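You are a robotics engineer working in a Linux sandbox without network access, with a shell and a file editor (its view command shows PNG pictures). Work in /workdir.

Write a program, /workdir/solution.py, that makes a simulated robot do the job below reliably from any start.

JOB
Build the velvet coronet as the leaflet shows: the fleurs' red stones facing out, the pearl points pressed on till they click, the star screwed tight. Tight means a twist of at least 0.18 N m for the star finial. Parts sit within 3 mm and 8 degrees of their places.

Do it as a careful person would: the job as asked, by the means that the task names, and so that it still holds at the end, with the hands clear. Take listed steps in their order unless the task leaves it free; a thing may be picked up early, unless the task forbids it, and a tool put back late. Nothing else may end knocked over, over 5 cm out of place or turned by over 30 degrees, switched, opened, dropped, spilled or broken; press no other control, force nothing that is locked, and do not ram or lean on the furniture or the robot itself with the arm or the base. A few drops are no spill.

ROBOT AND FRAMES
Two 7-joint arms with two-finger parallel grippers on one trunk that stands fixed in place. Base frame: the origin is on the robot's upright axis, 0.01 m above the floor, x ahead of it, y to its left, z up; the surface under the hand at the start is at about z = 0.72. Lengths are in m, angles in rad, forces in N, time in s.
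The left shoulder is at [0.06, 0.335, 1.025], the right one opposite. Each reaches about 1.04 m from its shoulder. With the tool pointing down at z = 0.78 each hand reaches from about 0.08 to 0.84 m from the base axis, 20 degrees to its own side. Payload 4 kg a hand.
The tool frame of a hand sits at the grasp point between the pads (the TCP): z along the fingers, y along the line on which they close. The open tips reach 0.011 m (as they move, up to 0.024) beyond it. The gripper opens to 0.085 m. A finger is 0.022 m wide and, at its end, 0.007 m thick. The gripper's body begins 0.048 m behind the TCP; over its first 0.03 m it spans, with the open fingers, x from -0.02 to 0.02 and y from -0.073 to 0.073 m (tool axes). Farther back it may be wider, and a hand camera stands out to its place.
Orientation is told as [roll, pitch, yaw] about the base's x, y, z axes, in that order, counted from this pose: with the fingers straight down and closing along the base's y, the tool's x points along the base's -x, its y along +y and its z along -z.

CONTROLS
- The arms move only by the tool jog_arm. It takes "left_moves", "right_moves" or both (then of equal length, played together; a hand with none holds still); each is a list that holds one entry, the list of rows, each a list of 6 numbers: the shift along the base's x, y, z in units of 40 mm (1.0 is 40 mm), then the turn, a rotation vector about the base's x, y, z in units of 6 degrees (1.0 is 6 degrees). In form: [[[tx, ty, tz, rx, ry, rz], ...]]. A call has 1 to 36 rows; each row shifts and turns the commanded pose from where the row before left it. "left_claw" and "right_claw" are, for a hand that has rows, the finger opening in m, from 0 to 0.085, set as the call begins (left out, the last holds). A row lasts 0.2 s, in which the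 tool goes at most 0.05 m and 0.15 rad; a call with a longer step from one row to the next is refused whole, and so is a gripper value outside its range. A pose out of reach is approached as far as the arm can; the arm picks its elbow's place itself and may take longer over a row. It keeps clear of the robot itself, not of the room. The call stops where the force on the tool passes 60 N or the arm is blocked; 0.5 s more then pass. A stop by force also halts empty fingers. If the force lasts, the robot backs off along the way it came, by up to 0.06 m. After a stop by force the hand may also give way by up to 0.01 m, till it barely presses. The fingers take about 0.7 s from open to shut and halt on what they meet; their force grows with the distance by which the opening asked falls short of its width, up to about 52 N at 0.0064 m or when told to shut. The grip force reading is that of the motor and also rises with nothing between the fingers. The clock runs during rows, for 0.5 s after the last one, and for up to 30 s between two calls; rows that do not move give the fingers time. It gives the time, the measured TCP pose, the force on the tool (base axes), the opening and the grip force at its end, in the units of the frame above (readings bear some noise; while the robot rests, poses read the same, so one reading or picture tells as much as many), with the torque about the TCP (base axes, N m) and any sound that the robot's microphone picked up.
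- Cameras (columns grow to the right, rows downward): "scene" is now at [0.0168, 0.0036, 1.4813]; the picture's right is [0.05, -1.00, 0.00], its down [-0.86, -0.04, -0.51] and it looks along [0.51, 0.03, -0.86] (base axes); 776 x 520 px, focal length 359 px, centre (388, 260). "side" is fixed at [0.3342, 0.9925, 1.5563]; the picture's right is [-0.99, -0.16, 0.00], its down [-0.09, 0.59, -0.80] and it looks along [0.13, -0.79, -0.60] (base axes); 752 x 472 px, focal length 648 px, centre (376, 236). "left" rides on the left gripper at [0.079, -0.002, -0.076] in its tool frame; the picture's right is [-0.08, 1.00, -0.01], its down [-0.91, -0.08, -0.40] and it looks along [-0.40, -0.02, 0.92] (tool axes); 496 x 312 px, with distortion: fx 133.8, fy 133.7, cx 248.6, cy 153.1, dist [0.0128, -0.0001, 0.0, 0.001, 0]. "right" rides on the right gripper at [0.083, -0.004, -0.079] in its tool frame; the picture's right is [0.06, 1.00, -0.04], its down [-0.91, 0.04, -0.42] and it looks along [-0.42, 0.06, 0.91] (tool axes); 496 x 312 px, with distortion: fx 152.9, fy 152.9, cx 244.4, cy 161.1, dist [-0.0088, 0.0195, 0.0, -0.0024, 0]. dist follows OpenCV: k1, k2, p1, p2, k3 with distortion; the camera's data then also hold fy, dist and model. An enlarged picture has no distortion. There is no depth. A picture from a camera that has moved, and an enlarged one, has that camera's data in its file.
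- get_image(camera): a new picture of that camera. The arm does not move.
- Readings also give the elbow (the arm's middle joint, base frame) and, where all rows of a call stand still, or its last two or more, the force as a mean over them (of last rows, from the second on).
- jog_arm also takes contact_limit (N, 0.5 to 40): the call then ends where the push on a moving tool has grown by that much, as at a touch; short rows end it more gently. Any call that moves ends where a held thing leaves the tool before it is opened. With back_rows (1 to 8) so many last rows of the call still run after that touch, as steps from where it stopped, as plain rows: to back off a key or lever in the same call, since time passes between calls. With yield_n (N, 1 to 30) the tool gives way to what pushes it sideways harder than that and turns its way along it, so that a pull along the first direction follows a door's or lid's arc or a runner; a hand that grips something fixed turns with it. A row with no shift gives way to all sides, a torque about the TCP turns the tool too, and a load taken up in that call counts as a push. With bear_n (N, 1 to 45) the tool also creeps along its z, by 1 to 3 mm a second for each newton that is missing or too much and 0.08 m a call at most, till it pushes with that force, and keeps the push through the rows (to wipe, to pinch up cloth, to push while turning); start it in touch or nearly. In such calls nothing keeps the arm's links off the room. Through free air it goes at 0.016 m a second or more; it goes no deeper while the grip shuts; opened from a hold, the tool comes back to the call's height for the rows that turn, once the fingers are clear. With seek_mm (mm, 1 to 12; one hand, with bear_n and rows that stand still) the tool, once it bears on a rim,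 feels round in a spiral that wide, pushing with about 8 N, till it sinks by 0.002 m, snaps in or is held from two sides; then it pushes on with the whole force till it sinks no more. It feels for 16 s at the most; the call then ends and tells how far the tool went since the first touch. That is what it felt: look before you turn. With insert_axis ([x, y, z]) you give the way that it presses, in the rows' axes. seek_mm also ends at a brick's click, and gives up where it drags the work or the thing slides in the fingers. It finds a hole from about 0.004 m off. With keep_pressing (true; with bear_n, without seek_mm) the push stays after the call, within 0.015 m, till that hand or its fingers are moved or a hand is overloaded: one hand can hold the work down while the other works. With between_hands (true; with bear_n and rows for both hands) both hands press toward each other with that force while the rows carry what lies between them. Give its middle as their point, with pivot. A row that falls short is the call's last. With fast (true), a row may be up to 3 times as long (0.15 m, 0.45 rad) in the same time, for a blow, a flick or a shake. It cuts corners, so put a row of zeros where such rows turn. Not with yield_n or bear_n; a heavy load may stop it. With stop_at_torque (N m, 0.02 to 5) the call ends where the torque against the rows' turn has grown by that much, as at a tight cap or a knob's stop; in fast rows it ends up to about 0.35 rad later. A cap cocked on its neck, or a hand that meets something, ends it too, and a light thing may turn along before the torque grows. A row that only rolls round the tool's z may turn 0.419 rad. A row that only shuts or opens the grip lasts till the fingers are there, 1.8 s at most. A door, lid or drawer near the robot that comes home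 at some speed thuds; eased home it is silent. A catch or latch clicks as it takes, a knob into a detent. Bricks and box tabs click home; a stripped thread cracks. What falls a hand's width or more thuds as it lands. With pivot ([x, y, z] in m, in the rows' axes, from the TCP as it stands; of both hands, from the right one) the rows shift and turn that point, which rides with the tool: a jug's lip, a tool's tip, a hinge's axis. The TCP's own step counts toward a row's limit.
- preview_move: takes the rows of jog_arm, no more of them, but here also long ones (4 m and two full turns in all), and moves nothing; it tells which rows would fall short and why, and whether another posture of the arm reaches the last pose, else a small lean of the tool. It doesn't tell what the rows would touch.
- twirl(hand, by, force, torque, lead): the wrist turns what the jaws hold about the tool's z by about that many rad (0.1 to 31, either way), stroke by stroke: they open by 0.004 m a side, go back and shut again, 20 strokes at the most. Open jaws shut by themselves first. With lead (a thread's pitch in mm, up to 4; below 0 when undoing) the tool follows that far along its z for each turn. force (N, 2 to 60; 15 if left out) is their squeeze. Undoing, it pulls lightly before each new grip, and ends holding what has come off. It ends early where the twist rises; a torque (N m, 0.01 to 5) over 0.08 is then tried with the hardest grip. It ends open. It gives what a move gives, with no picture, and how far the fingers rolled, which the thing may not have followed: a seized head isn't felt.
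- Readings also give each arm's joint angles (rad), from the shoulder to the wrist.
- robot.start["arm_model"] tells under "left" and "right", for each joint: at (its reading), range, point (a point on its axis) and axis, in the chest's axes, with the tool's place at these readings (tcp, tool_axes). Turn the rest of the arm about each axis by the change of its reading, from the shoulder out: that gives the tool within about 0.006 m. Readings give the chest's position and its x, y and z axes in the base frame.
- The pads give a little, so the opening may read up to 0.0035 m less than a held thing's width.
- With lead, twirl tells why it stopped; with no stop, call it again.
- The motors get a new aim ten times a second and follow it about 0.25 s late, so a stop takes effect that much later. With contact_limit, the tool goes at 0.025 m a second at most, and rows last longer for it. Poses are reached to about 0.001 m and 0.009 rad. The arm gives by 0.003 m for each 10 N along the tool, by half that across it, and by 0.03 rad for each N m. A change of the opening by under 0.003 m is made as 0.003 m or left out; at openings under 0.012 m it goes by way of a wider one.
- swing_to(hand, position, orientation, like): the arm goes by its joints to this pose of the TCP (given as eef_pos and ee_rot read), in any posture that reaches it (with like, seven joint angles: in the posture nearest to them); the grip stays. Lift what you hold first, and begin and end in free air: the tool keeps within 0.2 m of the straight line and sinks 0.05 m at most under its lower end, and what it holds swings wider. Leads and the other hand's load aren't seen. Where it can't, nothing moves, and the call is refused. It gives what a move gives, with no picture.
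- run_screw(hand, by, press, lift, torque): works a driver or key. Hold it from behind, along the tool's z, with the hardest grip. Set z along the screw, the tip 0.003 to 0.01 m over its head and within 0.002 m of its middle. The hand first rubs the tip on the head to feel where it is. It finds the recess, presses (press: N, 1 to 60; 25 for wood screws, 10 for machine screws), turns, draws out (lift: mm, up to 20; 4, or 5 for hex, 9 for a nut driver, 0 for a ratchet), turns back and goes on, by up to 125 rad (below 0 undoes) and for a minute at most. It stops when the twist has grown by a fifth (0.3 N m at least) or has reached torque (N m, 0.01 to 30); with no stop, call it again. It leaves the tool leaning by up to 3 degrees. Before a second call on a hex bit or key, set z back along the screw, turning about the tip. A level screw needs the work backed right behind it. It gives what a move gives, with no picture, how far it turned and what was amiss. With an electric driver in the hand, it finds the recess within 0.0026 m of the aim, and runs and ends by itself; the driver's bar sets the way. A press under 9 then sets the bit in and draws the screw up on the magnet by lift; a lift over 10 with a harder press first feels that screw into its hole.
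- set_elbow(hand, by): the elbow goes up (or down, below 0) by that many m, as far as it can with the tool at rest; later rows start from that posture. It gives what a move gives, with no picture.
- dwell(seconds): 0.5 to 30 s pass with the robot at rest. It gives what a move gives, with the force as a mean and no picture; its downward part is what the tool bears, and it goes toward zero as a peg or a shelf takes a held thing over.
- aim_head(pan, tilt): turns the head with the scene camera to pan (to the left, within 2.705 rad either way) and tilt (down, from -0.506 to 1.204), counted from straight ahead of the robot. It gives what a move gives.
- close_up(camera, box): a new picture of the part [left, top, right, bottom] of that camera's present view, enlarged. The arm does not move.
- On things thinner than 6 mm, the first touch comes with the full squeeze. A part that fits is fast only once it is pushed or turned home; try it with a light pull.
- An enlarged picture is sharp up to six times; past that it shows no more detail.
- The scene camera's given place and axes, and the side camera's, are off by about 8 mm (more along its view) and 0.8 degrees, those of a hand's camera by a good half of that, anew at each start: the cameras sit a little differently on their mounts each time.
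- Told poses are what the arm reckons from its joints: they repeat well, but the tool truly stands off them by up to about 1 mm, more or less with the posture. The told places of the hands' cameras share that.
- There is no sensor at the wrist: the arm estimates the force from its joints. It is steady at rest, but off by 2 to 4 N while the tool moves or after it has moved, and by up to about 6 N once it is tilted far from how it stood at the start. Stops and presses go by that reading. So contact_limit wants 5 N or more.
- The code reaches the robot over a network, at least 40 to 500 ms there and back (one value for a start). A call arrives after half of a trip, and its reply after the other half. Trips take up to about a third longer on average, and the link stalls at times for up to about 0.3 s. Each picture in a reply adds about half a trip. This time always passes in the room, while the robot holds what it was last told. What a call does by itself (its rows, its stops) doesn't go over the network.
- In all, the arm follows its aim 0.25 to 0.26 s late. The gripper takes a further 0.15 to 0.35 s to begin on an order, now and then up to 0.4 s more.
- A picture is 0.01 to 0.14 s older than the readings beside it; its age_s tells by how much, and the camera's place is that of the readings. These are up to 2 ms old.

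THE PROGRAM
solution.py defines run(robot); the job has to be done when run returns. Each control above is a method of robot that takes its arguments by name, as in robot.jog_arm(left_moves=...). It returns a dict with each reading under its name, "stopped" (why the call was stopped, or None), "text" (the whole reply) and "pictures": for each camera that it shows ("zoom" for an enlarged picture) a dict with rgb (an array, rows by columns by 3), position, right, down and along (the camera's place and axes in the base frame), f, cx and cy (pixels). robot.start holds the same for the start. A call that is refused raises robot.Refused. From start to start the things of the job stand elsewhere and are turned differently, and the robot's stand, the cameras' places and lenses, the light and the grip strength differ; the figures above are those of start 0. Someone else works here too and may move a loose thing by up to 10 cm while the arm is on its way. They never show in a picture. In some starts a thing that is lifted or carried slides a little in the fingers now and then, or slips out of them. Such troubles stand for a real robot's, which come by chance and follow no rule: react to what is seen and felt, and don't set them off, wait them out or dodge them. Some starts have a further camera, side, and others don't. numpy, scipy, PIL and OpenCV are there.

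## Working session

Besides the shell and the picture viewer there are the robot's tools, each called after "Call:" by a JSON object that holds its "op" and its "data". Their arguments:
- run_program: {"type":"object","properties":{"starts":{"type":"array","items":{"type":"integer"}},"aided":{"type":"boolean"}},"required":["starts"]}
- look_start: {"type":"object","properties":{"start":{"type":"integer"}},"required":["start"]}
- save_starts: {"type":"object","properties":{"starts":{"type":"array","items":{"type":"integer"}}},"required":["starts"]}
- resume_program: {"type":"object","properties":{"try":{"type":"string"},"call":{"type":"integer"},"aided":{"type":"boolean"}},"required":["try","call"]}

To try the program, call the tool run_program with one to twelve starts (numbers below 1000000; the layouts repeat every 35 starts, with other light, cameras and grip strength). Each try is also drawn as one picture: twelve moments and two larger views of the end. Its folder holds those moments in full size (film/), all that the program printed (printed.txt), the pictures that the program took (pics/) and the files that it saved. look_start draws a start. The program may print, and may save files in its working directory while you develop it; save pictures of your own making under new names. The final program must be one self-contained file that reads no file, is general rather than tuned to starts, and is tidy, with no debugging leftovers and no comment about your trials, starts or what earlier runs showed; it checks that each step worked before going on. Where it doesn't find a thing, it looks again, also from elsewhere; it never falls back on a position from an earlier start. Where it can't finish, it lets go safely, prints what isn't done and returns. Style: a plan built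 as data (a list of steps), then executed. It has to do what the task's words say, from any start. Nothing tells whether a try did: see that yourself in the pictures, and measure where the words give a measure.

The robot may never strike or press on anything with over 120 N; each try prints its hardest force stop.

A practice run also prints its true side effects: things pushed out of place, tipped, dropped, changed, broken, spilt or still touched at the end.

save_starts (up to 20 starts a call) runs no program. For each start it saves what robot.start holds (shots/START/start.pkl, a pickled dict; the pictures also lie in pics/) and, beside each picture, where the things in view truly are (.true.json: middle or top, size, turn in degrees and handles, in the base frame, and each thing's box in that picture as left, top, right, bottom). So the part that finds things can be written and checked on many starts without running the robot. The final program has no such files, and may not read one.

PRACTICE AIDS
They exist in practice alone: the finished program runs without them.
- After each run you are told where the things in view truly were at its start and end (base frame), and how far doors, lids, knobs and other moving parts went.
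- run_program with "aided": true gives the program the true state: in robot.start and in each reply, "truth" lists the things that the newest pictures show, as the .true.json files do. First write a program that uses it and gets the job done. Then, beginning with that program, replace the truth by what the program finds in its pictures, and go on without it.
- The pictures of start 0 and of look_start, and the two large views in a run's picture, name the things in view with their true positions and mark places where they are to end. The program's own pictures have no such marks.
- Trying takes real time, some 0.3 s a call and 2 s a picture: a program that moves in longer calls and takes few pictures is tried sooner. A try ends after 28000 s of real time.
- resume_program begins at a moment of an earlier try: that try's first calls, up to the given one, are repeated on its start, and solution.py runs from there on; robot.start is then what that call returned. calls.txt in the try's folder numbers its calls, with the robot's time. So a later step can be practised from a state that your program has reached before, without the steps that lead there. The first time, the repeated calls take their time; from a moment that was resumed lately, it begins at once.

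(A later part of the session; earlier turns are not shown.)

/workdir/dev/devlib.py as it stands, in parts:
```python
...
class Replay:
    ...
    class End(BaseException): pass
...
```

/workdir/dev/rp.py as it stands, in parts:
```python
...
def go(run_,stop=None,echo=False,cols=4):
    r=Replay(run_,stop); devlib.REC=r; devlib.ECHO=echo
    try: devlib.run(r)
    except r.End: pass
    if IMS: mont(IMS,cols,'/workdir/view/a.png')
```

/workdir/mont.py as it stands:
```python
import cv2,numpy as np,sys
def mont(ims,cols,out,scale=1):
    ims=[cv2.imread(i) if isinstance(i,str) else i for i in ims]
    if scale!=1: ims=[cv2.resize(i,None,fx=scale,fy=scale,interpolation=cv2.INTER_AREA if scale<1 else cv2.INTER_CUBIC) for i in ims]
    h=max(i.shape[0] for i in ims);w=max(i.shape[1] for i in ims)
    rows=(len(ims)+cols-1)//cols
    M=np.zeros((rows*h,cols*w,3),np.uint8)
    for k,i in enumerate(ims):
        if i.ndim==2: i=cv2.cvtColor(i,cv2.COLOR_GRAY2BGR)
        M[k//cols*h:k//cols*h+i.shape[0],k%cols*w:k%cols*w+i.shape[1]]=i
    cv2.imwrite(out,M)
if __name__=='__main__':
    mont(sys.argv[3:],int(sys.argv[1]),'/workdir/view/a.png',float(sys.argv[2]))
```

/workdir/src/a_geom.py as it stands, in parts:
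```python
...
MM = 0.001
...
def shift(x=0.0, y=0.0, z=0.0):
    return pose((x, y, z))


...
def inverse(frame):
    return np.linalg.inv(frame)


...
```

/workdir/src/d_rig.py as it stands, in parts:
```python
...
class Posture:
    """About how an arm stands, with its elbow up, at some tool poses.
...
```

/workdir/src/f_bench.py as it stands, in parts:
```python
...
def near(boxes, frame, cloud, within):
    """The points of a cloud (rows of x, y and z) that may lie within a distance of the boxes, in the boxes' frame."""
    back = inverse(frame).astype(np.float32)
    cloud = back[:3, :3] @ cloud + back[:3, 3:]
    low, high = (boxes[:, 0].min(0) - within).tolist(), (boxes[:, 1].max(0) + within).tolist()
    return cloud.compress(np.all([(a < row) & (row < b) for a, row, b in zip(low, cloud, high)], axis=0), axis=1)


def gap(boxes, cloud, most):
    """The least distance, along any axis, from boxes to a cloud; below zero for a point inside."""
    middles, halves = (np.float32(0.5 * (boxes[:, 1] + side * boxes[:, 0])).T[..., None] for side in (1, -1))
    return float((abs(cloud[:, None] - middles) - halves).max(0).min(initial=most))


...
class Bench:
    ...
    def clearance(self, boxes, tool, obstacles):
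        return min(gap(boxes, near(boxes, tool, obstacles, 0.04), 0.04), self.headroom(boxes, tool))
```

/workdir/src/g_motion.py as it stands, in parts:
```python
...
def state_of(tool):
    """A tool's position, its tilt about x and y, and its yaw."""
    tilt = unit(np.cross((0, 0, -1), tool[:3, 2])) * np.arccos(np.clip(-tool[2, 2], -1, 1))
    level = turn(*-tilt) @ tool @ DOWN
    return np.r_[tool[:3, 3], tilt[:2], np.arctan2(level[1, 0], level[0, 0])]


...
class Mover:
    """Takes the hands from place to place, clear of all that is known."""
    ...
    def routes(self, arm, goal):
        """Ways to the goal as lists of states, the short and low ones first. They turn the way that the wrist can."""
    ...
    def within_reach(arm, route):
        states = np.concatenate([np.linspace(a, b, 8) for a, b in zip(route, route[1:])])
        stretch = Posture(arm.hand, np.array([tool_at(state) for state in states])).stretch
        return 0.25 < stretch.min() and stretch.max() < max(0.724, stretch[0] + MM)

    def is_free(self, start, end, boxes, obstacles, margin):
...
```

```bash
cd /workdir && cat src/h_setup.py; cat dev/z_trace.py dev/z_dev.py dev/rp.py dev/tr.sh dev/raw.py dev/sub.py build.sh
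```

```text
# ---------------------------------------------------------------- getting one's bearings

def clear_the_view(rig):
    """Puts both hands aside with their elbows up."""
    for hand, arm in rig.arms.items():
        yaw = SIDE[hand] * np.pi / 2
        spot = parking(hand, yaw)[:3, 3]
        arm.slide(shift(z=max(spot[2] - arm.pose[2, 3], 0)) @ arm.pose, 0.03)
        rig.call("swing_to", hand=hand, position=spot.tolist(), orientation=[0, 0, yaw], like=PARKING_JOINTS)
        arm.aim = arm.pose


def fit_pose(model, views, frame, doubt, reach, spacing=3.0, axes=np.eye(4)):
    """The pose near frame at which the model best fits the views, and that fit. The doubt is along these axes."""
    def posed(six):
        return moved(frame, along(axes, six))

    terms = [(model, view, lambda six, to_camera=inverse(view.pose): to_camera @ posed(six)) for view in views]
    result = fit(terms, doubt, reach, spacing=spacing)
    return posed(result.values), result


def upright(across, up, yaw):
    """The doubt in the pose of a thing that stands level."""
    return across, across, up, 1e-4, 1e-4, yaw


def find_band(kind, view, near, reach, heights=(0,), yaws=(0,), cell=1.5 * MM):
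    """The band's pose within reach of a pose, and the score of its fit."""
    chart = Chart(view, near, [-reach - 0.25] * 2, [reach + 0.25] * 2, cell)
    guesses = [shift(z=height) @ turn(z=yaw) for height in heights for yaw in yaws]
    found = [chart.slide(outline(kind.model, apply(inverse(guess), chart.eye), 4 * MM), guess, reach)[0]
             for guess in guesses]
    doubt = upright(0.005, np.ptp(heights) + 1e-4, 0.1)
    frame, result = fit_pose(kind.model, [view], max(found, key=first)[1], doubt, 4 * cell)
    return frame, result.score


def find_board(kind, view, band):
    """The pose of the board on which the band stands."""
    chart = Chart(view, pose(band[:3, 3]), (-0.6, -0.6), (0.6, 0.6), 4 * MM)
    guesses = [turn(z=yaw * DEG) for yaw in np.arange(-180, 0, 1.5)]
    found = [chart.slide(outline(kind.model, apply(inverse(guess), chart.eye), 0.01), guess, 0.12)[0]
             for guess in guesses]
    frame, result = fit_pose(kind.model, [view], max(found, key=first)[1],
                             upright(0.01, 0.01, 0.05), 0.012, spacing=10)
    return frame, result.score


def find_leaflet(view, board):
    kind = Kind("leaflet", leaflet_model(), 1, centred=False, grain=8)
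    chart = Chart(view, board, (-0.8, -0.1), (0.8, 1.3), 6 * MM)
    guesses = [shift(x, 0.2, -BOARD_THICKNESS * MM) @ turn(z=yaw * DEG)
               for x in np.arange(-0.2, 0.21, 0.02) for yaw in range(-20, 21, 2)]
    found = [chart.slide(kind.outline(apply(inverse(guess), chart.eye)), guess, 0.06)[0] for guess in guesses]
    return Thing(kind, fit_pose(kind.model, [view], max(found, key=first)[1],
                                upright(0.02, 1e-4, 0.05), 0.02, spacing=10)[0])


def find_table_edge(view, board, felt_edge):
    """How far the wooden top goes along the board's x."""
    xs, ys = np.meshgrid(np.arange(felt_edge + 0.008, felt_edge + 0.2, MM), np.arange(-0.15, 0.1, 2 * MM))
    profile = np.median(view.sample(view.project(apply(board, np.dstack([xs, ys, 0 * xs - BOARD_THICKNESS * MM])))), 0)
    red = profile[:, 0]
    return xs[0, 2 + np.argmax(red[:-4] - red[4:])]


def survey_points(board):
    return apply(board, list(itertools.product((-0.43, 0.43), (-0.21, 0.24), (-0.01, 0.09))))


def furnish(bench, view):
    bench.furnish(find_leaflet(view, bench.board.pose), find_table_edge(view, bench.board.pose, FELT[0] * bench.mm))


def first_sight(rig):
    """The bench as the head's camera alone shows it, looking further round if need be."""
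    blank = Bench(shift(0.55, 0.05, 0.738), np.eye(4), 1.025)
    for head in (None, (0, 1.0), (0.5, 1.0), (-0.5, 1.0)):
        if head:
            rig.call("aim_head", pan=head[0], tilt=head[1])
            rig.cameras["scene"] = Camera(rig, "scene", rig.call("get_image", camera="scene")["pictures"]["scene"])
        view = rig.cameras["scene"].look(list(itertools.product((0.25, 1.0), (-0.45, 0.55), (0.73,))))
        band, score = find_band(blank.band.kind, view, blank.band.pose, 0.3, (-0.03, 0, 0.03),
                                np.arange(6) * 15 * DEG, 2 * MM)
        board, board_score = find_board(blank.board.kind, view, band)
        if score > 0.2 and board_score > 0.15:
            band[:3, :3] = board[:3, :3]
            for frame in (band, board):
                frame[:3, 3] = view.on_level(view.project(frame[:3, 3]), blank.band.position[2])
            bench = Bench(band, board, blank.size)
            furnish(bench, view)
            return bench
    raise Trouble("the band is nowhere to be seen")


def band_sightings(rig, bench, arm):
    """Views of the band from tool poses that differ as much as they can, each with the band's pose in it."""
    mover = Mover(rig, bench)
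    spots = mover.lookouts(arm, apply(bench.band.pose, (0, 0, 0.04)), 0.26)
    marks = [apply(inverse(spot), bench.band.position) for spot in spots]
    traits = np.array([np.r_[spot[:3, 0], 2 * spot[:3, 2], 5 * spot[:3, 3], 5 * mark] for spot, mark in zip(spots, marks)])
    chosen = [0][:len(spots)]
    while len(chosen) < min(6, len(spots)):
        chosen.append(length(traits[:, None] - traits[chosen]).min(1).argmax())
    sightings = []
    for spot in sorted((spots[index] for index in chosen), key=lambda tool: -Posture(arm.hand, tool).roll):
        try:
            mover.travel(arm, spot, WIDE_OPEN)
        except Trouble:
            continue
        view = arm.camera.look(apply(bench.band.pose, disc(0.1, 0.01, 0.04, "band").points))
        band, score = find_band(bench.band.kind, view, bench.band.pose, 0.12, np.arange(-0.024, 0.03, 0.012))
        if score > 0.25:
            sightings.append((arm.hand, view, band))
            bench.band.put(shift(*(band - bench.band.pose)[:2, 3]) @ bench.band.pose)
    mover.park(arm)
    return sightings


def calibrate(rig, rough, sightings):
    """Fits the cameras' mounts, the arms' offsets and the band's pose and size to all the sightings."""
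    model, names = rough.band.kind.model, list(rig.cameras)
    doubt = np.r_[upright(0.03, 0.015, 0.05), 0.04, [0.5 * MM] * 3, ([0.008] * 3 + [0.015] * 3) * 3]

    def correction(values, name):
        return nudge(values[10 + 6 * names.index(name):])

    def offset(values, name):
        return values[7:10] * SIDE.get(name, 0)

    def place(name, view):
        return lambda values: (inverse(pose(offset(values, name)) @ view.told @ correction(values, name))
                               @ moved(rough.band.pose, values) @ scaled(1 + values[6]))

    def misses(values):
        marks = lathe([(0.07, 0.04)], "band", 4).points
        return np.concatenate([values / doubt] + [
            (view.pixels(apply(place(name, view)(values), marks)) - view.project(apply(band, marks))).ravel()
            for name, view, band in sightings])

    start = least_squares(misses, 0 * doubt, x_scale=doubt, loss="soft_l1", f_scale=2).x
    result = fit([(model, view, place(name, view)) for name, view, _ in sightings], doubt, 2 * MM, start)
    if result.score < 0.25:
        raise Trouble("the cameras do not agree on the band")
    for name, camera in rig.cameras.items():
        camera.correction = correction(result.values, name)
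    for hand, arm in rig.arms.items():
        arm.correct(offset(result.values, hand))
    return moved(rough.band.pose, result.values), rough.size * (1 + result.values[6])


def take_bearings(rig, names):
    """Finds the band, board and furniture, and trues up the cameras. Gives the bench and a view of it all."""
    clear_the_view(rig)
    rough = first_sight(rig)
    before = rough.band.position
    sightings = [sighting for arm in rig.arms.values() for sighting in band_sightings(rig, rough, arm)]
    if any(sum(name == hand for name, _, _ in sightings) < 4 for hand in HANDS):
        raise Trouble("the hands' cameras have not seen the band well enough")
    overview = rig.cameras["scene"].look(survey_points(rough.board.pose), (3, 2))
    band = find_band(rough.band.kind, overview, rough.band.pose, 0.06, (-0.03, 0, 0.03))[0]
    if length(overview.on_level(overview.project(band[:3, 3]), before[2]) - before) > 3 * MM:
        raise Trouble("the band has moved")
    band, size = calibrate(rig, rough, [*sightings, ("scene", overview, band)])
    rig.cameras["scene"].corrected(overview)
    bench = Bench(band, rough.board.pose, size, names)
    board = find_board(bench.board.kind, overview, band)[0]
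    board[:3, 3] = overview.on_level(overview.project(board[:3, 3]), band[2, 3])
    bench.board.put(board)
    furnish(bench, overview)
    return bench, overview

import re as re_
TRACE=[]
def log(*a):
    r=globals().get('REC'); n=(r.i if 'i' in vars(r) else len(r.log)) if r else 0
    TRACE.append('[%d] '%n+' '.join('%.2f'%x if isinstance(x,(float,np.floating)) else '('+' '.join('%.1f'%v for v in x)+')' if isinstance(x,np.ndarray) else str(x) for x in a))
    if globals().get('ECHO'): print(TRACE[-1])
def spy(owner,name,after=None,before=None):
    f=owner[name] if isinstance(owner,dict) else getattr(owner,name)
    def g(*a,**k):
        b=before(*a,**k) if before else None
        r=f(*a,**k)
        if after: after(r,b,*a,**k)
        return r
    if isinstance(owner,dict): owner[name]=g
    else: setattr(owner,name,g)
TN={'fleur':'gold fleur','dome':'velvet dome','collar':'gold collar','orb':'blue orb','star':'star finial','band':'coronet band'}
def yaw_of(T): return float(np.degrees(np.arctan2(T[1,0],T[0,0])))
def tilt_of(T): return int(round(np.degrees(np.arccos(np.clip(T[2,2],-1,1)))))
U=np.array([1e3]*3+[1/DEG]*3)
def vs(p):
    if not p.known: return 'LOST'
    c=[t for t in (REC.truth or []) if t['name']==TN.get(p.kind.name,p.kind.name)]
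    if not c: return 't%d'%tilt_of(p.pose)
    q=apply(p.pose,(p.kind.corners.min(0)+p.kind.corners.max(0))/2); t=min(c,key=lambda t:length(t['centre']-q))
    return 'e(%.1f %.1f %.1f)'%tuple((q-t['centre'])*1e3)+' t%d/%d'%(tilt_of(p.pose),t['tilt'])
def brd(b,p): return apply(inverse(b.board.pose),p.position)*1e3 if p.known else ''
def merit(S,p,views): return S.judged(p.kind,[S.screened(v,p) for v in views],p.pose,np.multiply(IN_PLACE,.3))[0] if p.known else 0.
def low(b,p):
    c=apply(p.pose,p.kind.corners); return float((c[:,2]-b.level(c)).min()*1e3)
def rs(r): return '%s %s tilt%d w%.0f open%.0f cost %.1f'%(r.arm.hand,r.grip.use,180-tilt_of(r.tool),r.grip.width*1e3,r.opening*1e3,r.cost)
def intool(arm,a,b): return along(inverse(arm.pose),difference(a,b))*U
_ti=Trouble.__init__
def _t(s,*a): _ti(s,*a); log('TROUBLE',*a)
Trouble.__init__=_t
spy(globals(),'take_bearings',lambda r,_,*a:log('bearings k',r[0].size*100,vs(r[0].band),'edge',r[0].table_edge*1e3))
spy(Sight,'survey',lambda r,_,S,*a:log('survey',*[p.kind.name[:2]+':'+('%.0f,%.0f'%tuple(brd(S.bench,p)[:2]) if p.known else 'MISS') for p in S.bench.loose()]))
spy(Sight,'inspect',lambda r,_,S,p,views:log(' inspect',p.kind.name,brd(S.bench,p),merit(S,p,views),vs(p)))
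spy(Sight,'confirm',lambda r,b,S,p,views:log(' confirm',difference(b,p.pose)*U,merit(S,p,views[-1:]),'low',low(S.bench,p),vs(p)),lambda S,p,v:p.pose)
#spy(Sight,'measure',lambda r,b,S,arm:log(' measure',intool(arm,b,arm.load.pose),merit(S,arm.load,[r]),vs(arm.load)),lambda S,arm:arm.load.pose)
spy(Sight,'take_aim',lambda r,b,S,arm:log(' aim',intool(arm,arm.pose@b[0],arm.load.pose),'band',(difference(b[1],S.bench.band.pose)*U)[[0,1,5]],vs(S.bench.band),'part',vs(arm.load)),lambda S,arm:(arm.load.local,S.bench.band.pose))
spy(Sight,'sees_in_place',lambda r,_,S,p,views:log(' inplace',r,*(lambda m,f:(m,difference(p.pose,f)*U))(*S.judged(p.kind,[S.screened(v,p) for v in views],p.pose,IN_PLACE)),vs(p)))
spy(Fitter,'mount',None,lambda F,st:log('STEP',st,'clock',F.rig.readings['clock']))
spy(Fitter,'close_in',lambda r,_,F,re:log(' gripped',re.arm.opening*1e3,difference(re.tool,re.arm.pose)*U),lambda F,re:log(' close_in',rs(re)))
spy(Fitter,'hand_over',None,lambda F,re:log(' hand_over',apply(inverse(F.bench.board.pose),re.frame[:3,3])*1e3))
spy(Planner,'laying',lambda re,_,P,*a:log(' laying',*((rs(re),apply(inverse(P.bench.board.pose),re.frame[:3,3])*1e3) if re else ['NONE'])))
spy(Fitter,'insert',lambda r,_,F,st,re:log(' inserted',difference(re.tool,re.arm.pose)*U,'F',re.arm.reading('force')),lambda F,st,re:log(' insert',rs(re)))
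spy(Fitter,'twist',lambda r,b,F,arm,a,**k:log(' twist',a/DEG,'did',(b-yaw_of(arm.pose))%360,'z',(arm.load.position[2]-arm.load.kind.half-F.bench.band.position[2])/F.bench.mm,'yaw',(yaw_of(arm.load.pose)-yaw_of(F.bench.band.pose))%180,'T',float(arm.reading('ft_torque')[2]),'F',arm.reading('force'),'w',arm.opening*1e3,'j7',float(arm.reading('joint angles')[6])),lambda F,arm,*a,**k:yaw_of(arm.pose))
spy(Arm,'bear',lambda r,b,arm,f,*a:f>40 and log(' bear',difference(b,arm.pose)*U,'F',arm.reading('force')),lambda arm,*a:arm.pose)
spy(Rig,'call',lambda r,_,rig,c,**k:(r.get('stopped') or r.get('heard') or 'out of reach' in r['text'] or 'fall short' in r['text']) and log('  !',c,(r.get('stopped') or '').split(': ',1)[-1].split(';')[0].replace('the force on the tool changed by as much as was asked','touch')[:70],r.get('heard') or '',*[re_.sub(r'(, \d+)+','',l)[:160] for l in r['text'].split('\n') if 'reach' in l or 'short' in l]))


# ---------------------------------------------------------------- DEV ONLY
import pickle, time, os, traceback
np.set_printoptions(precision=3, suppress=True, linewidth=200)
class Recorder:
    def __init__(s, robot):
        s._r=robot; s.start=robot.start; s.Refused=robot.Refused; s.log=[]; s.truth={}; s.wait=0
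        s._note(robot.start)
    def _note(s,rep):
        if rep.get('truth'): s.truth=rep['truth']
    def __getattr__(s,name):
        if name.startswith('_'): raise AttributeError(name)
        def f(**a):
            t=time.time()
            try: rep=getattr(s._r,name)(**a)
            except s.Refused as e:
                s.log.append((name,a,str(e))); raise
            s.wait+=time.time()-t; rep=dict(rep,real=time.time()-t)
            s._note(rep); s.log.append((name,a,strip(rep))); return rep
        return f
def strip(rep):
    d=dict(rep); d['pictures']={k:{**p,'rgb':cv2.imencode('.png',p['rgb'],[cv2.IMWRITE_PNG_COMPRESSION,1])[1]} for k,p in rep.get('pictures',{}).items()}
    return d
_run=run
def run(robot):
    global REC
    REC=Recorder(robot); t=time.time()
    try: _run(REC)
    except Exception: print('CRASH',traceback.format_exc()[-900:])
    finally:
        pickle.dump((strip(robot.start),REC.log),open('rec.pkl','wb'))
        open('trace.txt','w').write('\n'.join(TRACE)+'\n')
        print('real %.0f wait %.0f cpu %.0f calls %d pics %d'%(time.time()-t,REC.wait,time.process_time(),len(REC.log),sum(n=='close_up' for n,_,_ in REC.log)))
"""replay helper: from rp import *; go(run, stop)"""
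import devlib
from devlib import *
exec(open('/workdir/dev/z_trace.py').read(),vars(devlib))
from devlib import *
IMS=[]
def show(model,view,frame,label='',crop=300):
    im=draw(model,view,inverse(view.pose)@frame,crop=crop); cv2.putText(im,'%d %s'%(devlib.REC.i,label),(2,14),0,.45,(255,255,0)); IMS.append(im)
def go(run_,stop=None,echo=False,cols=4):
    r=Replay(run_,stop); devlib.REC=r; devlib.ECHO=echo
    try: devlib.run(r)
    except r.End: pass
    if IMS: mont(IMS,cols,'/workdir/view/a.png')
#!/bin/bash
# tr.sh run from-pattern [n]
sed -n "/$2/,\$p" /workdir/runs/$1/trace.txt | grep -v 'gripped\|close_in .* fit tilt0 w[56] open20\|jog_arm touch $\| pressed ' | cut -c1-150 | head -${3:-60}
import pickle,sys,numpy as np
st,log=pickle.load(open(f'/workdir/runs/{sys.argv[1]}/rec.pkl','rb'))
f=lambda v,k=1,p=1:'('+' '.join('%.*f'%(p,x*k) for x in v)+')'
for i in range(int(sys.argv[2]),int(sys.argv[3])+1):
    n,a,r=log[i-1][:3]
    if n=='close_up': continue
    h='left' if 'left_moves' in a or a.get('hand')=='left' else 'right'
    b=' '.join(('%dr'%len(v[0])+f(np.sum(v[0],0)*[40,40,40,6,6,6]) if k.endswith('moves') else '%s=%.3g'%(k[-5:],v) if np.isscalar(v) else '') for k,v in a.items())
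    if isinstance(r,str): print(i,b,'REFUSED',r); continue
    print(i,h[0],b,'->',f(r[h+'_eef_pos'],1e3),'F',f(r[h+'_force']),'Tz',r[h+'_ft_torque'][2],'w%.1f'%(r[h+'_opening']*1e3),(r['stopped'] or '')[11:17],r.get('heard',''),f(r[h+'_joint angles'],1,2) if '-j' in sys.argv else '')
def sub(f,a,b):
    f='/workdir/src/'+[x for x in __import__('os').listdir('/workdir/src') if x.startswith(f+'_')][0] if len(f)==1 else f
    s=open(f).read(); assert s.count(a)==1,(f,s.count(a),a); open(f,'w').write(s.replace(a,b,1))
#!/bin/bash
cd /workdir
if [ "$1" = final ]; then cat src/[a-y]_*.py > solution.py; else cat src/[a-y]_*.py $1 dev/z_trace.py dev/z_dev.py > solution.py; fi
python3 -c "import solution" && wc -l solution.py
```

```bash
cd /workdir && for s in 2 7 9 17; do echo == $s; sed -n '/STEP the star/,$p' runs/020_start$s/trace.txt | grep 'twist\|TROUBLE\|inplace' | tail -14 | cut -c1-130; done; grep -c TROUBLE runs/020_start*/trace.txt
```

```text
== 2
[684]  twist 180.00 did 180.21 z 140.19 yaw 127.05 T 0.03 F (1.3 1.5 17.9) w 5.90 j7 1.97
[696]  twist 180.00 did 17.93 z 140.11 yaw 109.06 T -0.07 F (2.9 -1.3 0.5) w 5.90 j7 -0.54
[709]  twist 10.00 did 9.57 z 140.11 yaw 99.32 T 0.17 F (-0.5 1.5 35.7) w 5.90 j7 -0.40
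[710]  twist 10.00 did 9.92 z 140.01 yaw 89.39 T 0.05 F (-0.2 1.7 35.6) w 5.90 j7 -0.26
[711]  twist 10.00 did 9.68 z 139.92 yaw 79.71 T 0.22 F (0.4 0.5 32.0) w 5.90 j7 -0.11
[712]  twist 10.00 did 10.31 z 139.82 yaw 69.40 T 0.31 F (1.1 0.2 33.7) w 5.90 j7 0.04
[713]  twist 10.00 did 9.68 z 139.82 yaw 59.71 T 0.23 F (-1.5 1.2 33.5) w 6.50 j7 0.20
[714]  twist 10.00 did 9.63 z 137.89 yaw 50.09 T 0.43 F (1.1 0.9 29.9) w 5.90 j7 0.34
[715]  twist 10.00 did 9.97 z 137.69 yaw 40.12 T 0.43 F (0.6 0.8 28.5) w 6.50 j7 0.50
[716]  twist 10.00 did 9.80 z 136.83 yaw 30.32 T 0.63 F (0.7 0.8 27.4) w 6.80 j7 0.64
[717]  twist 10.00 did 9.63 z 136.73 yaw 20.70 T 0.73 F (0.5 2.0 27.4) w 7.10 j7 0.79
[718]  twist 10.00 did 9.85 z 136.34 yaw 10.84 T 0.89 F (3.1 0.0 25.5) w 7.10 j7 0.95
[719]  twist 10.00 did 9.74 z 136.34 yaw 1.10 T 1.02 F (1.5 2.7 28.3) w 8.10 j7 1.10
[724]  inplace True 0.35 (-0.2 0.4 -0.0 -0.8 -0.5 2.1) e(0.3 1.0 -4.2) t0/0
== 7
[697]  twist 10.00 did 9.91 z 140.12 yaw 174.02 T 0.10 F (0.6 0.1 35.9) w 5.60 j7 1.23
[698]  twist 10.00 did 10.08 z 140.12 yaw 163.93 T 0.04 F (0.1 -1.1 35.9) w 5.60 j7 1.08
[699]  twist 10.00 did 10.26 z 140.02 yaw 153.68 T -0.01 F (-1.2 -1.9 35.1) w 5.60 j7 0.91
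[700]  twist 10.00 did 9.57 z 140.02 yaw 144.11 T -0.05 F (-2.2 -1.1 34.7) w 5.60 j7 0.76
[705]  twist 180.00 did 179.80 z 139.43 yaw 144.02 T 0.23 F (-1.2 -1.0 23.3) w 5.60 j7 -2.19
[717]  twist 180.00 did 15.41 z 140.20 yaw 128.60 T -0.15 F (-1.5 -1.9 0.4) w 5.60 j7 0.52
[730]  twist 10.00 did 9.40 z 140.20 yaw 119.32 T 0.33 F (-0.4 -2.5 31.6) w 5.90 j7 0.36
[731]  twist 10.00 did 9.97 z 140.20 yaw 109.35 T 0.49 F (-0.9 -3.0 31.9) w 5.90 j7 0.21
[732]  twist 10.00 did 9.63 z 140.10 yaw 99.73 T 0.59 F (-0.3 -3.5 32.6) w 5.90 j7 0.05
[733]  twist 10.00 did 9.80 z 140.10 yaw 89.93 T 0.45 F (-0.8 -2.3 30.8) w 5.90 j7 -0.11
[734]  twist 10.00 did 9.80 z 140.10 yaw 80.13 T 0.66 F (2.1 -1.9 32.7) w 5.90 j7 -0.26
[735]  twist 10.00 did 9.92 z 140.00 yaw 70.21 T 0.87 F (-1.6 -2.1 33.9) w 6.40 j7 -0.43
[736]  twist 10.00 did 9.85 z 140.00 yaw 60.35 T 0.96 F (1.8 -3.6 32.2) w 6.40 j7 -0.59
[741]  inplace True 0.55 (-0.5 -0.5 -0.2 0.5 -0.1 1.2) e(-0.6 0.5 -0.5) t0/0
== 9
[711]  twist 180.00 did 179.45 z 140.72 yaw 97.27 T 0.13 F (-0.1 3.4 19.6) w 6.00 j7 -0.38
[723]  twist 180.00 did 179.22 z 140.04 yaw 97.82 T 0.04 F (-0.9 5.7 20.7) w 6.00 j7 -0.36
[735]  twist 180.00 did 179.51 z 139.91 yaw 98.20 T 0.04 F (2.6 0.9 21.1) w 6.00 j7 -0.33
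[747]  twist 180.00 did 179.45 z 139.54 yaw 98.69 T 0.02 F (-0.5 3.0 21.4) w 6.00 j7 -0.30
[759]  twist 180.00 did 74.08 z 140.11 yaw 24.66 T -0.02 F (-0.6 1.3 0.0) w 6.00 j7 1.36
[772]  twist 10.00 did 9.63 z 140.20 yaw 15.15 T 0.14 F (0.5 0.4 32.7) w 6.00 j7 1.22
[773]  twist 10.00 did 9.80 z 140.20 yaw 5.36 T 0.40 F (-0.8 0.1 33.1) w 6.00 j7 1.06
[774]  twist 10.00 did 9.68 z 140.20 yaw 175.67 T 0.41 F (0.3 -0.7 32.5) w 6.00 j7 0.91
[775]  twist 10.00 did 10.20 z 140.11 yaw 165.47 T 0.62 F (-0.2 -0.1 32.2) w 6.00 j7 0.76
[776]  twist 10.00 did 9.68 z 140.11 yaw 155.79 T 0.81 F (1.2 0.3 32.0) w 6.40 j7 0.61
[777]  twist 10.00 did 9.68 z 140.11 yaw 146.11 T 0.74 F (-0.6 -1.4 32.5) w 6.40 j7 0.45
[778]  twist 10.00 did 9.74 z 140.01 yaw 136.37 T 0.78 F (1.3 0.5 32.3) w 6.40 j7 0.29
[779]  twist 10.00 did 9.91 z 140.01 yaw 126.46 T 0.93 F (0.9 0.2 31.8) w 6.40 j7 0.15
[784]  inplace True 0.55 (0.6 0.4 0.9 -0.3 0.4 0.9) e(0.0 -0.1 0.1) t0/0
== 17
[837]  twist 180.00 did 11.63 z 140.50 yaw 139.18 T 0.02 F (0.7 0.2 0.5) w 6.10 j7 0.39
[850]  twist 10.00 did 9.57 z 140.10 yaw 129.67 T -0.05 F (1.0 2.3 32.4) w 6.10 j7 0.23
[851]  twist 10.00 did 10.31 z 140.10 yaw 119.35 T 0.11 F (2.5 3.7 32.2) w 5.60 j7 0.07
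[852]  twist 10.00 did 10.03 z 140.10 yaw 109.33 T 0.06 F (1.8 2.3 31.5) w 6.10 j7 -0.10
[853]  twist 10.00 did 9.69 z 140.01 yaw 99.63 T 0.03 F (0.8 3.0 31.6) w 6.10 j7 -0.27
[854]  twist 10.00 did 10.08 z 140.01 yaw 89.55 T -0.06 F (0.1 3.7 31.6) w 6.10 j7 -0.44
[855]  twist 10.00 did 9.91 z 140.01 yaw 79.64 T -0.02 F (-1.9 1.5 32.3) w 6.10 j7 -0.61
[856]  twist 10.00 did 9.80 z 140.11 yaw 69.84 T 0.16 F (-1.7 1.2 31.7) w 6.10 j7 -0.77
[857]  twist 10.00 did 10.08 z 140.11 yaw 59.76 T 0.29 F (-1.4 1.3 32.1) w 6.10 j7 -0.95
[858]  twist 10.00 did 9.63 z 140.01 yaw 50.13 T 0.37 F (-1.1 1.0 32.5) w 6.10 j7 -1.11
[859]  twist 10.00 did 9.97 z 140.01 yaw 40.16 T 0.48 F (0.2 2.5 31.5) w 6.10 j7 -1.28
[860]  twist 10.00 did 9.63 z 140.01 yaw 30.54 T 0.50 F (-0.5 1.4 31.2) w 6.40 j7 -1.45
[861]  twist 10.00 did 10.08 z 140.01 yaw 20.45 T 0.71 F (1.0 0.8 32.0) w 6.40 j7 -1.63
[866]  inplace True 0.53 (0.8 -1.7 -0.1 -0.3 0.2 1.4) e(-0.4 1.3 0.3) t0/0
runs/020_start17/trace.txt:4
runs/020_start2/trace.txt:0
runs/020_start3/trace.txt:11
runs/020_start4/trace.txt:6
runs/020_start6/trace.txt:7
runs/020_start7/trace.txt:1
runs/020_start8/trace.txt:11
runs/020_start9/trace.txt:5
```

```bash
cd /workdir && for s in 3 8; do echo == $s; grep -n -m1 -B8 -A6 'no free way' runs/020_start$s/trace.txt | cut -c1-220; done
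```

```text
== 3
73-[247]  bear (0.4 0.1 -1.7 0.0 0.0 0.2) F (-1.5 0.8 39.2)
74-[252]  inplace True 0.65 (0.0 -0.7 -0.3 -1.1 0.4 -0.1) e(-0.4 0.5 -0.8) t0/0
75-[252] STEP the pearl point at 225 degrees clock 550.90
76-[260]  inspect pearl point (354.4 47.6 -0.8) 0.63 e(-0.1 -0.8 -0.3) t89/88
77-[263]  confirm (0.1 0.1 -0.3 2.7 2.6 0.1) 0.70 low 0.85 e(-0.0 -0.7 -0.5) t89/88
78-[263]  close_in right pass tilt15 w12 open16 cost 7.0
79-[265]  gripped 12.00 (0.1 -0.4 0.2 -0.0 0.0 0.3)
80-[266]  hand_over (-200.0 0.0 140.0)
81:[266] TROUBLE the right hand has no free way
82-[266] STEP the pearl point at 225 degrees clock 595.00
83-[266]  hand_over (-200.0 0.0 140.0)
84-[266] TROUBLE the right hand has no free way
85-[266] STEP the pearl point at 225 degrees clock 595.00
86-[266]  hand_over (-200.0 0.0 140.0)
87-[266] TROUBLE the right hand has no free way
== 8
185-[582]  inserted (-1.2 0.0 -0.9 0.1 -0.2 0.0) F (1.5 0.0 2.2)
186-[587]  inplace True 0.42 (-1.1 0.2 -0.4 -0.2 0.8 0.1) e(0.3 0.1 0.5) t0/0
187-[587] STEP the star clock 973.00
188-[595]  inspect star (342.3 33.7 -1.9) 0.40 e(-0.4 -0.7 0.4) t101/100
189-[598]  confirm (-0.0 -0.2 -0.1 1.5 -0.1 0.1) 0.39 low 0.34 e(-0.4 -0.9 0.3) t99/100
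190-[598]  close_in right pass tilt25 w20 open34 cost 8.2
191-[600]  gripped 20.70 (-0.5 -1.0 0.0 -0.2 0.2 -0.2)
192-[601]  hand_over (220.0 -70.0 90.0)
193:[601] TROUBLE the right hand has no free way
194-[601] STEP the star clock 999.00
195-[601]  hand_over (220.0 -70.0 90.0)
196-[601] TROUBLE the right hand has no free way
197-[601] STEP the star clock 999.00
198-[601]  hand_over (220.0 -70.0 90.0)
199-[601] TROUBLE the right hand has no free way
```

```bash
cd /workdir && for s in 2 7 9 17; do echo == $s $(grep bearings runs/020_start$s/trace.txt | cut -c1-40); sed -n '/STEP the star/,$p' runs/020_start$s/trace.txt | grep 'twist\|insert ' | grep -v 'twist 10.00' | awk '{ if ($2=="insert") print; else printf "%s/%s/%s/%s  ", $5,$7,$9,$11} END {print ""}'; done; grep -h TROUBLE runs/020_start{7,9,17}/trace.txt
```

```text
== 2 [51] bearings k 103.54 e(0.5 -0.4 1.0) t
[559]  insert left fit tilt2 w6 open20 cost 0.0
67.49/144.61/112.54/-0.03  168.35/143.48/124.20/-0.07  179.12/143.30/125.08/-0.01  180.03/142.71/125.34/0.06  179.80/142.40/125.76/-0.10  180.03/142.49/125.73/0.06  179.52/141.61/126.50/0.03  179.17/141.12/127.21/0.02  180.03/140.80/127.17/0.00  179.92/140.60/127.25/-0.08  180.21/140.19/127.05/0.03  17.93/140.11/109.06/-0.07  
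== 7 [102] bearings k 101.55 e(-0.3 -0.1 1.7)
[563]  insert right fit tilt2 w5 open19 cost 0.0
85.83/144.66/93.73/0.12  179.68/143.52/93.93/-0.09  179.79/143.11/94.20/0.03  179.79/142.72/94.40/0.15  180.20/142.32/94.21/-0.13  179.56/141.92/94.58/0.01  179.79/141.42/94.79/-0.11  179.62/141.32/95.11/0.11  179.79/140.92/95.37/-0.05  11.40/140.91/83.57/0.04  179.80/139.43/144.02/0.23  15.41/140.20/128.60/-0.15  
== 9 [51] bearings k 104.78 e(0.3 0.0 1.5) t0
[596]  insert right fit tilt2 w6 open20 cost 0.0
85.55/146.26/94.19/0.02  179.40/143.64/94.73/0.00  179.92/143.24/94.81/0.01  179.80/143.12/95.00/0.16  179.68/142.53/95.32/0.02  179.91/142.13/95.42/0.09  179.51/141.83/95.91/0.01  179.62/140.95/96.17/0.03  179.22/140.94/96.84/0.03  179.45/140.72/97.27/0.13  179.22/140.04/97.82/0.04  179.51/139.91/98.20/0.04  179.45/139.54/98.69/0.02  74.08/140.11/24.66/-0.02  
== 17 [51] bearings k 103.29 e(0.8 -0.2 1.7) t
[625]  insert right fit tilt2 w6 open20 cost 0.2
86.13/146.71/94.00/0.01  179.80/143.73/94.60/0.02  66.23/143.62/28.48/0.02  113.50/142.44/155.28/-0.01  176.88/142.58/158.45/0.01  179.92/142.18/158.53/0.05  180.09/141.98/158.10/-0.06  179.58/141.48/158.24/-0.06  180.21/140.60/158.37/0.07  180.09/140.29/158.05/0.02  102.97/140.47/54.97/-0.04  144.11/139.49/151.11/-0.03  179.58/139.43/151.36/0.03  179.98/140.01/151.15/-0.04  11.63/140.50/139.18/0.02  
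[51] TROUBLE the band has moved
[217] TROUBLE the pearl point is no longer where it was
[223] TROUBLE the pearl point is not where it seemed to be
[300] TROUBLE the right hand was stopped on its way
[356] TROUBLE the left hand was stopped on its way
[508] TROUBLE the left hand was stopped on its way
[121] TROUBLE the part has slipped out of the fingers
[141] TROUBLE the part has slipped out of the fingers
[470] TROUBLE the part has slipped out of the fingers
[531] TROUBLE the right hand was stopped on its way
```

```bash
cd /workdir && cat dev/devlib.py dev/r3.py dev/p1.py dev/xhead.py
```

```text
import sys,glob,json,pickle,time,os
sys.path[:0]=['/workdir','/workdir/dev']
from mont import mont
for _f in sorted(glob.glob('/workdir/src/[a-y]_*.py')): exec(compile(open(_f).read(),_f,'exec'))
np.set_printoptions(precision=3,suppress=True,linewidth=200)
def loadpic(f):
    p=json.load(open(f[:-4]+'.json')); p['rgb']=cv2.imread(f)[...,::-1]; return p
def zooms(run): return [loadpic(f) for f in sorted(glob.glob(f'/workdir/runs/{run}*/pics/*_zoom.png'),key=lambda f:int(os.path.basename(f).split('_')[0]))]
def draw(model,view,local,up=2,im=None,crop=None):
    e=Edges(model,view,local,.001); s=e.support(local)
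    if im is None: im=cv2.resize(np.clip(view.colours[...,:3],0,255).astype('u1')[...,::-1],None,fx=up,fy=up,interpolation=cv2.INTER_CUBIC)
    for p,q in zip(e.origin,s):
        c=tuple(int(v) for v in np.round(((p+.5)*up-.5)*16)); cv2.circle(im,c,14,(0,255,0) if q>.25 else (255,0,255),-1,cv2.LINE_AA,4)
    if crop and len(e.origin):
        c=(e.origin.min(0)+e.origin.max(0))/2*up; n=max(int(np.ptp(e.origin,axis=0).max()*up*1.25),40)
        im=cv2.resize(cv2.getRectSubPix(im,(n,n),tuple(c)),(crop,crop),interpolation=cv2.INTER_AREA)
    return im
def rectify(view,frame,xs,ys):
    X,Y=np.meshgrid(xs,ys); P=apply(frame,np.stack([X,Y,X*0],-1))
    return np.clip(view.sample(view.project(P))[...,:3],0,255).astype('u1')[...,::-1].copy()
def grid(view,frame,x0,x1,y0,y1,ppm,g=5,gamma=.75):
    xs=np.arange(x0,x1,1/ppm); ys=np.arange(y1,y0,-1/ppm); im=rectify(view,frame,xs*MM,ys*MM)
    im=(255*(im/255)**gamma).astype('u1')
    for x in range(int(np.ceil(x0/g))*g,x1,g):
        u=int(round((x-x0)*ppm)); im[::4,u]=(255,255,255); cv2.putText(im,str(x),(u+1,10),0,.35,(255,255,255))
    for y in range(int(np.floor(y0/g))*g+g,y1+1,g):
        v=int(round((y1-y)*ppm)); im[v,::4]=(255,255,255); cv2.putText(im,str(y),(0,v-1),0,.35,(255,255,255))
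    return im
def thing(T,n,i=0): return [t for t in T if t['name']==n][i]
def fitdims(make,dims,free,terms,doubt,x,widths,dd=1.5):
    """joint fit of model dimensions (mm) and pose values"""
    dims=dict(dims); x=np.array(x,float); d0=dict(dims)
    for width in widths:
        m=make(**dims); V=np.concatenate([s.points for s in m])
        dV=[(np.concatenate([s.points for s in make(**{**dims,k:dims[k]+.01})])-V) for k in free]
        off=np.cumsum([0]+[len(s.points) for s in m]); L=[]
        for view,place in terms:
            T=place(x); e=Edges(m,view,T,1.3*width); eye=inverse(T)[:3,3]
            rs=[s.rim(eye,3*e.grain) for s in m]
            a=np.concatenate([r[0]+o for r,o in zip(rs,off)]); b=np.concatenate([r[1]+o for r,o in zip(rs,off)]); t=np.concatenate([r[2] for r in rs])[:,None]
            from scipy.spatial import cKDTree
            if not len(e.origin): continue
            i=cKDTree(V[a]*(1-t)+V[b]*t).query(e.line.points)[1]; a,b,t=a[i],b[i],t[i]
            J=[e.travel(place(x+p))/1e-5 for p in np.eye(len(x))*1e-5]
            J+=[((view.pixels(apply(T,e.line.points+d[a]*(1-t)+d[b]*t))-e.origin)*e.normal).sum(1)/.01 for d in dV]
            L.append((e,np.stack(J,1)))
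        D=np.r_[doubt,[dd]*len(free)]; cur=np.r_[x,[dims[k]-d0[k] for k in free]]; st=np.zeros(len(D))
        for sh in np.geomspace(.6,.3,6):
            H=np.diag(D**-2.); g=-(cur+st)/D**2
            for e,J in L:
                bl=max(sh*width/e.grain,1); gap,w=e.pull(J@st,bl); W=J.T*w/(1+.1*bl**2); H+=W@J; g+=W@gap
            st+=np.linalg.solve(H,g)
        x+=st[:len(x)]
        for k,s in zip(free,st[len(x):]): dims[k]+=s
    sd=np.sqrt(np.diag(np.linalg.inv(H)))[len(x):]
    print(', '.join('%s=%.2f(%.2f)'%(k,dims[k],s) for k,s in zip(free,sd)))
    return dims,x
class Replay:
    class Refused(Exception): pass
    class End(BaseException): pass
    def __init__(s,run,stop=None):
        st,s.log=pickle.load(open(glob.glob(f'/workdir/runs/{run}/rec.pkl')[0],'rb')); s.start=s.un(st); s.i=0; s.stop=stop or len(s.log); s.truth=st.get('truth')
    @staticmethod
    def un(r): return {**r,'pictures':{k:{**p,'rgb':cv2.imdecode(p['rgb'],1)} for k,p in r['pictures'].items()}}
    def __getattr__(s,name):
        def f(**a):
            if s.i>=s.stop: raise s.End()
            n,b,r=s.log[s.i]; s.i+=1
            if n!=name: print('replay diverged at',s.i,n,name); raise s.End()
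            if isinstance(r,str): raise s.Refused(r)
            if r.get('truth'): s.truth=r['truth']
            return s.un(r)
        return f
NAMES=['fleur']*4+['pearl point']*4+['dome','silver arch','gold arch','collar','orb','star']
TN={'fleur':'gold fleur','dome':'velvet dome','collar':'gold collar','orb':'blue orb','star':'star finial','band':'coronet band'}
def overview(s):
    d=pickle.load(open(f'/workdir/cache/o{s}.pkl','rb')); P=d['pose']
    v=View(dict(rgb=d['rgb'],f=d['f'],cx=d['middle'][0]+.5,cy=d['middle'][1]+.5,right=P[:3,0],down=P[:3,1],along=P[:3,2],position=P[:3,3]),[Solid(p,'robot') for p in d['blinds']])
    b=Bench(d['band'],d['board'],d['size'],NAMES); furnish(b,v); return b,v,d['truth']
def err(name,frame,truth):
    c=[t for t in truth if t['name']==TN.get(name,name)]
    if not c: return np.ones(3)*999,{'tilt':-1,'yaw':0}
    t=min(c,key=lambda t:length(t['centre']-frame[:3,3])); return (frame[:3,3]-t['centre'])*1000,t
from rp import *
_route=Mover.route
def route(M,arm,goal,opening):
    try: return _route(M,arm,goal,opening)
    except Trouble:
        boxes, obstacles = M.boxes(arm, opening), M.obstacles(arm)
        print('call',devlib.REC.i,arm.hand,'from',state_of(arm.aim),'to',state_of(goal),'clear',[M.bench.clearance(boxes,t,obstacles) for t in (arm.aim,goal)])
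        print('posture',np.array(posture(arm.hand,arm.aim)),arm.roll,np.array(posture(arm.hand,goal)))
        R=M.routes(arm,goal); print(len(R),'reach',sum(M.within_reach(arm,r) for r in R),'free',sum(all(M.is_free(a,b,boxes,obstacles,.003) for a,b in zip(r,r[1:])) for r in R))
        for r in (R[0],R[-1]):
            st=np.concatenate([np.linspace(a,b,4) for a,b in zip(r,r[1:])]); p=posture(arm.hand,np.array([tool_at(s) for s in st])); print(p[0],p[1],M.rolls(arm,st),sep='\n')
        raise Replay.End()
Mover.route=route
go(sys.argv[1])
from devlib import *
class FA:
    def __init__(s,h,rig): s.hand=h; s.rig=rig
    other=property(lambda s:s.rig.arms[OTHER[s.hand]])
class FR: pass
rig=FR(); rig.arms={h:FA(h,rig) for h in HANDS}
def tilt(T): return int(round(np.degrees(np.arccos(np.clip(-T[2,2],-1,1)))))
for s in map(int,sys.argv[1:]):
    b,v,T=overview(s); F=Fitter(rig,b); c=f'../cache/p{s}.pkl'
    if not os.path.exists(c): F.sight.survey(v); pickle.dump([p.local for p in b.parts],open(c,'wb'))
    for p,l in zip(b.parts,pickle.load(open(c,'rb'))): p.local=l
    out='%d:'%s; t0=time.time()
    for st in PLAN:
        t=time.time()
        o=[(F.planner(st,p).picking(p.kind.standard(p.pose)),p) for p in b.loose(st.name) if p.known]
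        if not o: out+=' MISS'; continue
        r,p=min(o,key=lambda e:e[0].cost)
        out+=' %s:'%st.name[:2]+('%s%s%d/%.1f'%(r.arm.hand[0].upper(),r.grip.use[0],tilt(r.tool),r.cost) if r else 'NONE')
        if r and r.cost>10: l=F.planner(st,p).laying(r.arm,r.grip,p.kind.steady); out+='>%.1f'%l.cost
        if time.time()-t>8: out+='(%ds)'%(time.time()-t)
        p.put(F.seat(st),b.band)
        if os.environ.get('V'): print(out[-24:],flush=True)
    print(out,'%ds'%(time.time()-t0),flush=True)
import numpy as np
f=lambda v,k=1,p=1:'('+' '.join('%.*f'%(p,x*k) for x in v)+')'
class H:
    def __init__(s,robot,h): s.r=robot; s.h=h; s.rep=robot.start; s.p0=s.p; s.cmd=np.zeros(6)
    p=property(lambda s:np.array(s.rep[s.h+'_eef_pos'])*1e3)
    F=property(lambda s:np.array(s.rep[s.h+'_force']))
    T=property(lambda s:np.array(s.rep[s.h+'_ft_torque']))
    def mv(s,d,n=2,claw=None,quiet=False,**k):
        d=np.r_[d,np.zeros(6-len(d))]; s.cmd=s.cmd+d
        if claw is not None: k[s.h+'_claw']=claw
        s.rep=s.r.jog_arm(**{s.h+'_moves':[[(d/n/[40,40,40,6,6,6]).tolist()]*n]},**k)
        if not quiet: print('cmd',f(s.cmd[[0,1,2,5]]),'at',f(s.p-s.p0),'F',f(s.F),'Tz',s.T[2],(s.rep['stopped'] or '')[11:17],s.rep.get('heard',''))
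```

```bash
cd /workdir && grep -h -B2 -A4 'stopped on its way' runs/020_start{9,17}/trace.txt | cut -c1-170; cat > dev/r3.py <<'E'
from rp import *
_t=Mover.travel
def travel(M,arm,goal,opening=None):
    try: return _t(M,arm,goal,opening)
    except Trouble as e:
        if 'free way' not in str(e): raise
        opening=arm.opening if opening is None else opening
        boxes, obstacles = M.boxes(arm, opening), M.obstacles(arm)
        B=inverse(M.bench.board.pose)
        print('call',devlib.REC.i,arm.hand,'from',state_of(arm.aim),'to',state_of(goal),'clear',[M.bench.clearance(boxes,t,obstacles) for t in (arm.aim,goal)],'edge',M.bench.table_edge)
        print('board',state_of(B@arm.aim),'xaxis',(B@arm.aim)[:3,0],'z',(B@arm.aim)[:3,2])
        print('posture',vars(Posture(arm.hand,arm.aim)),arm.roll)
        R=M.routes(arm,goal); print(len(R),'reach',sum(M.within_reach(arm,r) for r in R),'free',sum(all(M.is_free(a,b,boxes,obstacles,.003) for a,b in zip(r,r[1:])) for r in R))
        for dz in range(-30,150,10):
            T=shift(z=dz*MM)@arm.aim; c=near(boxes,T,obstacles,.04); g=[gap(b[None],c,.04) for b in boxes]; print(dz,'%.1f'%(min(g)*1e3),np.argmin(g),end=' | ')
        raise Replay.End()
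Mover.travel=travel
go(sys.argv[1])
E
cd dev; export OMP_NUM_THREADS=1; (timeout 560 python3 r3.py 020_start3 > /tmp/a3.txt 2>&1 &) ; timeout 560 python3 r3.py 020_start8 2>&1 | tail; cat /tmp/a3.txt
```

```text
[294]  gripped 14.00 (-0.2 0.2 -0.4 0.1 -0.3 0.1)
[300]   ! jog_arm the held thing left the tool thud
[300] TROUBLE the right hand was stopped on its way
[300] STEP the pearl point at 225 degrees clock 662.90
[308] survey pe:186,-112 pe:271,-13 do:-223,-74 si:-223,40 go:-223,105 co:307,-87 or:306,-11 st:280,84
[314]  inspect pearl point (270.6 -13.0 17.9) 0.79 e(0.1 0.3 0.1) t0/0
[314]  inspect orb (305.7 -11.2 14.4) 0.39 e(0.1 0.1 -0.4) t11/0
--
[354]  hand_over (220.0 0.0 90.0)
[356]   ! jog_arm the held thing left the tool 
[356] TROUBLE the left hand was stopped on its way
[356] STEP the pearl point at 315 degrees clock 780.50
[364] survey pe:212,2 do:-223,-74 si:-223,40 go:-223,105 co:307,-87 or:306,-11 st:280,84
[370]  inspect pearl point (211.6 2.9 7.3) 0.55 e(0.6 -0.1 -0.5) t87/88
[373]  confirm (-0.1 -0.2 -0.2 1.3 1.0 0.0) 0.67 low 0.35 e(0.5 -0.3 -0.6) t88/88
--
[505]  gripped 31.60 (-0.2 -0.3 -0.0 -0.1 -0.1 0.2)
[508]   ! jog_arm the held thing left the tool thud
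[508] TROUBLE the left hand was stopped on its way
[508] STEP the collar clock 1067.20
[516] survey co:262,-65 or:306,-11 st:280,84
[522]  inspect collar (262.1 -65.2 6.2) 0.61 e(-0.3 -0.2 0.4) t6/0
[525]  confirm (0.4 0.2 -0.6 -5.3 0.3 -0.2) 0.75 low 0.52 e(0.1 0.0 -0.1) t1/0
--
[528]  gripped 31.70 (-0.7 -0.8 1.5 -0.1 0.1 -0.1)
[531]   ! jog_arm the held thing left the tool thud
[531] TROUBLE the right hand was stopped on its way
[531] STEP the orb clock 972.60
[539] survey or:173,-42 st:341,159
[545]  inspect orb (176.7 -44.9 16.7) 0.46 e(0.0 -0.9 0.3) t49/131
[548]  confirm (0.3 0.2 -0.6 -1.2 4.3 4.9) 0.58 low 0.14 e(0.4 -0.7 -0.3) t50/131
call 601 right from [ 0.595 -0.276  0.781 -0.388  0.218  1.363] to [ 0.464 -0.198  0.821  0.694 -0.     1.567] clear [-0.000841878354549408, 0.03999999910593033] edge 0.3742230639557352
board [ 0.352  0.032  0.05  -0.306 -0.323  2.687] xaxis [ 0.831 -0.375  0.411] z [ 0.313 -0.296 -0.902]
posture {'stretch': np.float64(0.6251107437564719), 'bend': np.float64(1.3146749208079946), 'swing': np.float64(0.31964371926227986), 'sure': np.True_, 'roll': array(-2.19), 'twist': np.float64(-1.8699695654207262)} -2.112
134 reach 125 free 0
-30 -0.7 19 | -20 -2.2 19 | -10 -1.4 19 | 0 -0.8 19 | 10 -0.6 19 | 20 -2.3 19 | 30 -1.4 19 | 40 -3.4 19 | 50 -2.1 19 | 60 2.6 14 | 70 3.5 14 | 80 2.8 14 | 90 2.4 14 | 100 2.7 14 | 110 2.9 14 | 120 1.2 14 | 130 2.5 14 | 140 3.7 14 | call 266 right from [ 0.461 -0.338  0.791 -0.242  0.108 -2.418] to [ 0.466  0.2    0.885  0.698 -0.    -1.565] clear [0.0016818568110466003, 0.02371900901198387] edge 0.38830994617821163
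board [ 0.36   0.039  0.05  -0.089 -0.25  -0.769] xaxis [-0.688  0.685 -0.238] z [ 0.247 -0.088 -0.965]
posture {'stretch': np.float64(0.4436460319003268), 'bend': np.float64(0.7571159589802761), 'swing': np.float64(0.326421100526198), 'sure': np.True_, 'roll': array(0.315), 'twist': np.float64(0.6412405263810905)} 0.705
141 reach 128 free 0
-30 1.1 14 | -20 -0.0 14 | -10 2.2 14 | 0 1.7 14 | 10 0.6 14 | 20 -0.5 14 | 30 0.9 14 | 40 1.2 14 | 50 0.1 14 | 60 -0.6 14 | 70 0.3 14 | 80 0.8 14 | 90 -0.3 14 | 100 1.4 14 | 110 1.4 14 | 120 0.3 14 | 130 -0.8 14 | 140 5.8 14 | 
```

```bash
cd /workdir && ls shots/4/pics runs/020_start4/film | head -30; python3 - <<'E'
import json,glob
for s in (4,6):
    f=glob.glob(f'shots/{s}/pics/*scene.true.json')[0]
    for t in json.load(open(f)):
        if t['name'] not in ('gold fleur','pearl point'): print(s,{k:v for k,v in t.items() if k!='box'})
E
python3 mont.py 2 1 shots/4/pics/*scene.png shots/6/pics/*scene.png shots/8/pics/*scene.png shots/3/pics/*scene.png
```

```text
runs/020_start4/film:
00_0s.png
01_25s.png
02_53s.png
03_119s.png
04_153s.png
05_194s.png
06_242s.png
07_312s.png
08_393s.png
09_544s.png
10_678s.png
11_828s.png

shots/4/pics:
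000_left.json
000_left.png
000_left.true.json
000_right.json
000_right.png
000_right.true.json
000_scene.json
000_scene.png
000_scene.true.json
000_side.json
000_side.png
000_side.true.jsonTraceback (most recent call last):
  File "<stdin>", line 5, in <module>
TypeError: string indices must be integers, not 'str'
```

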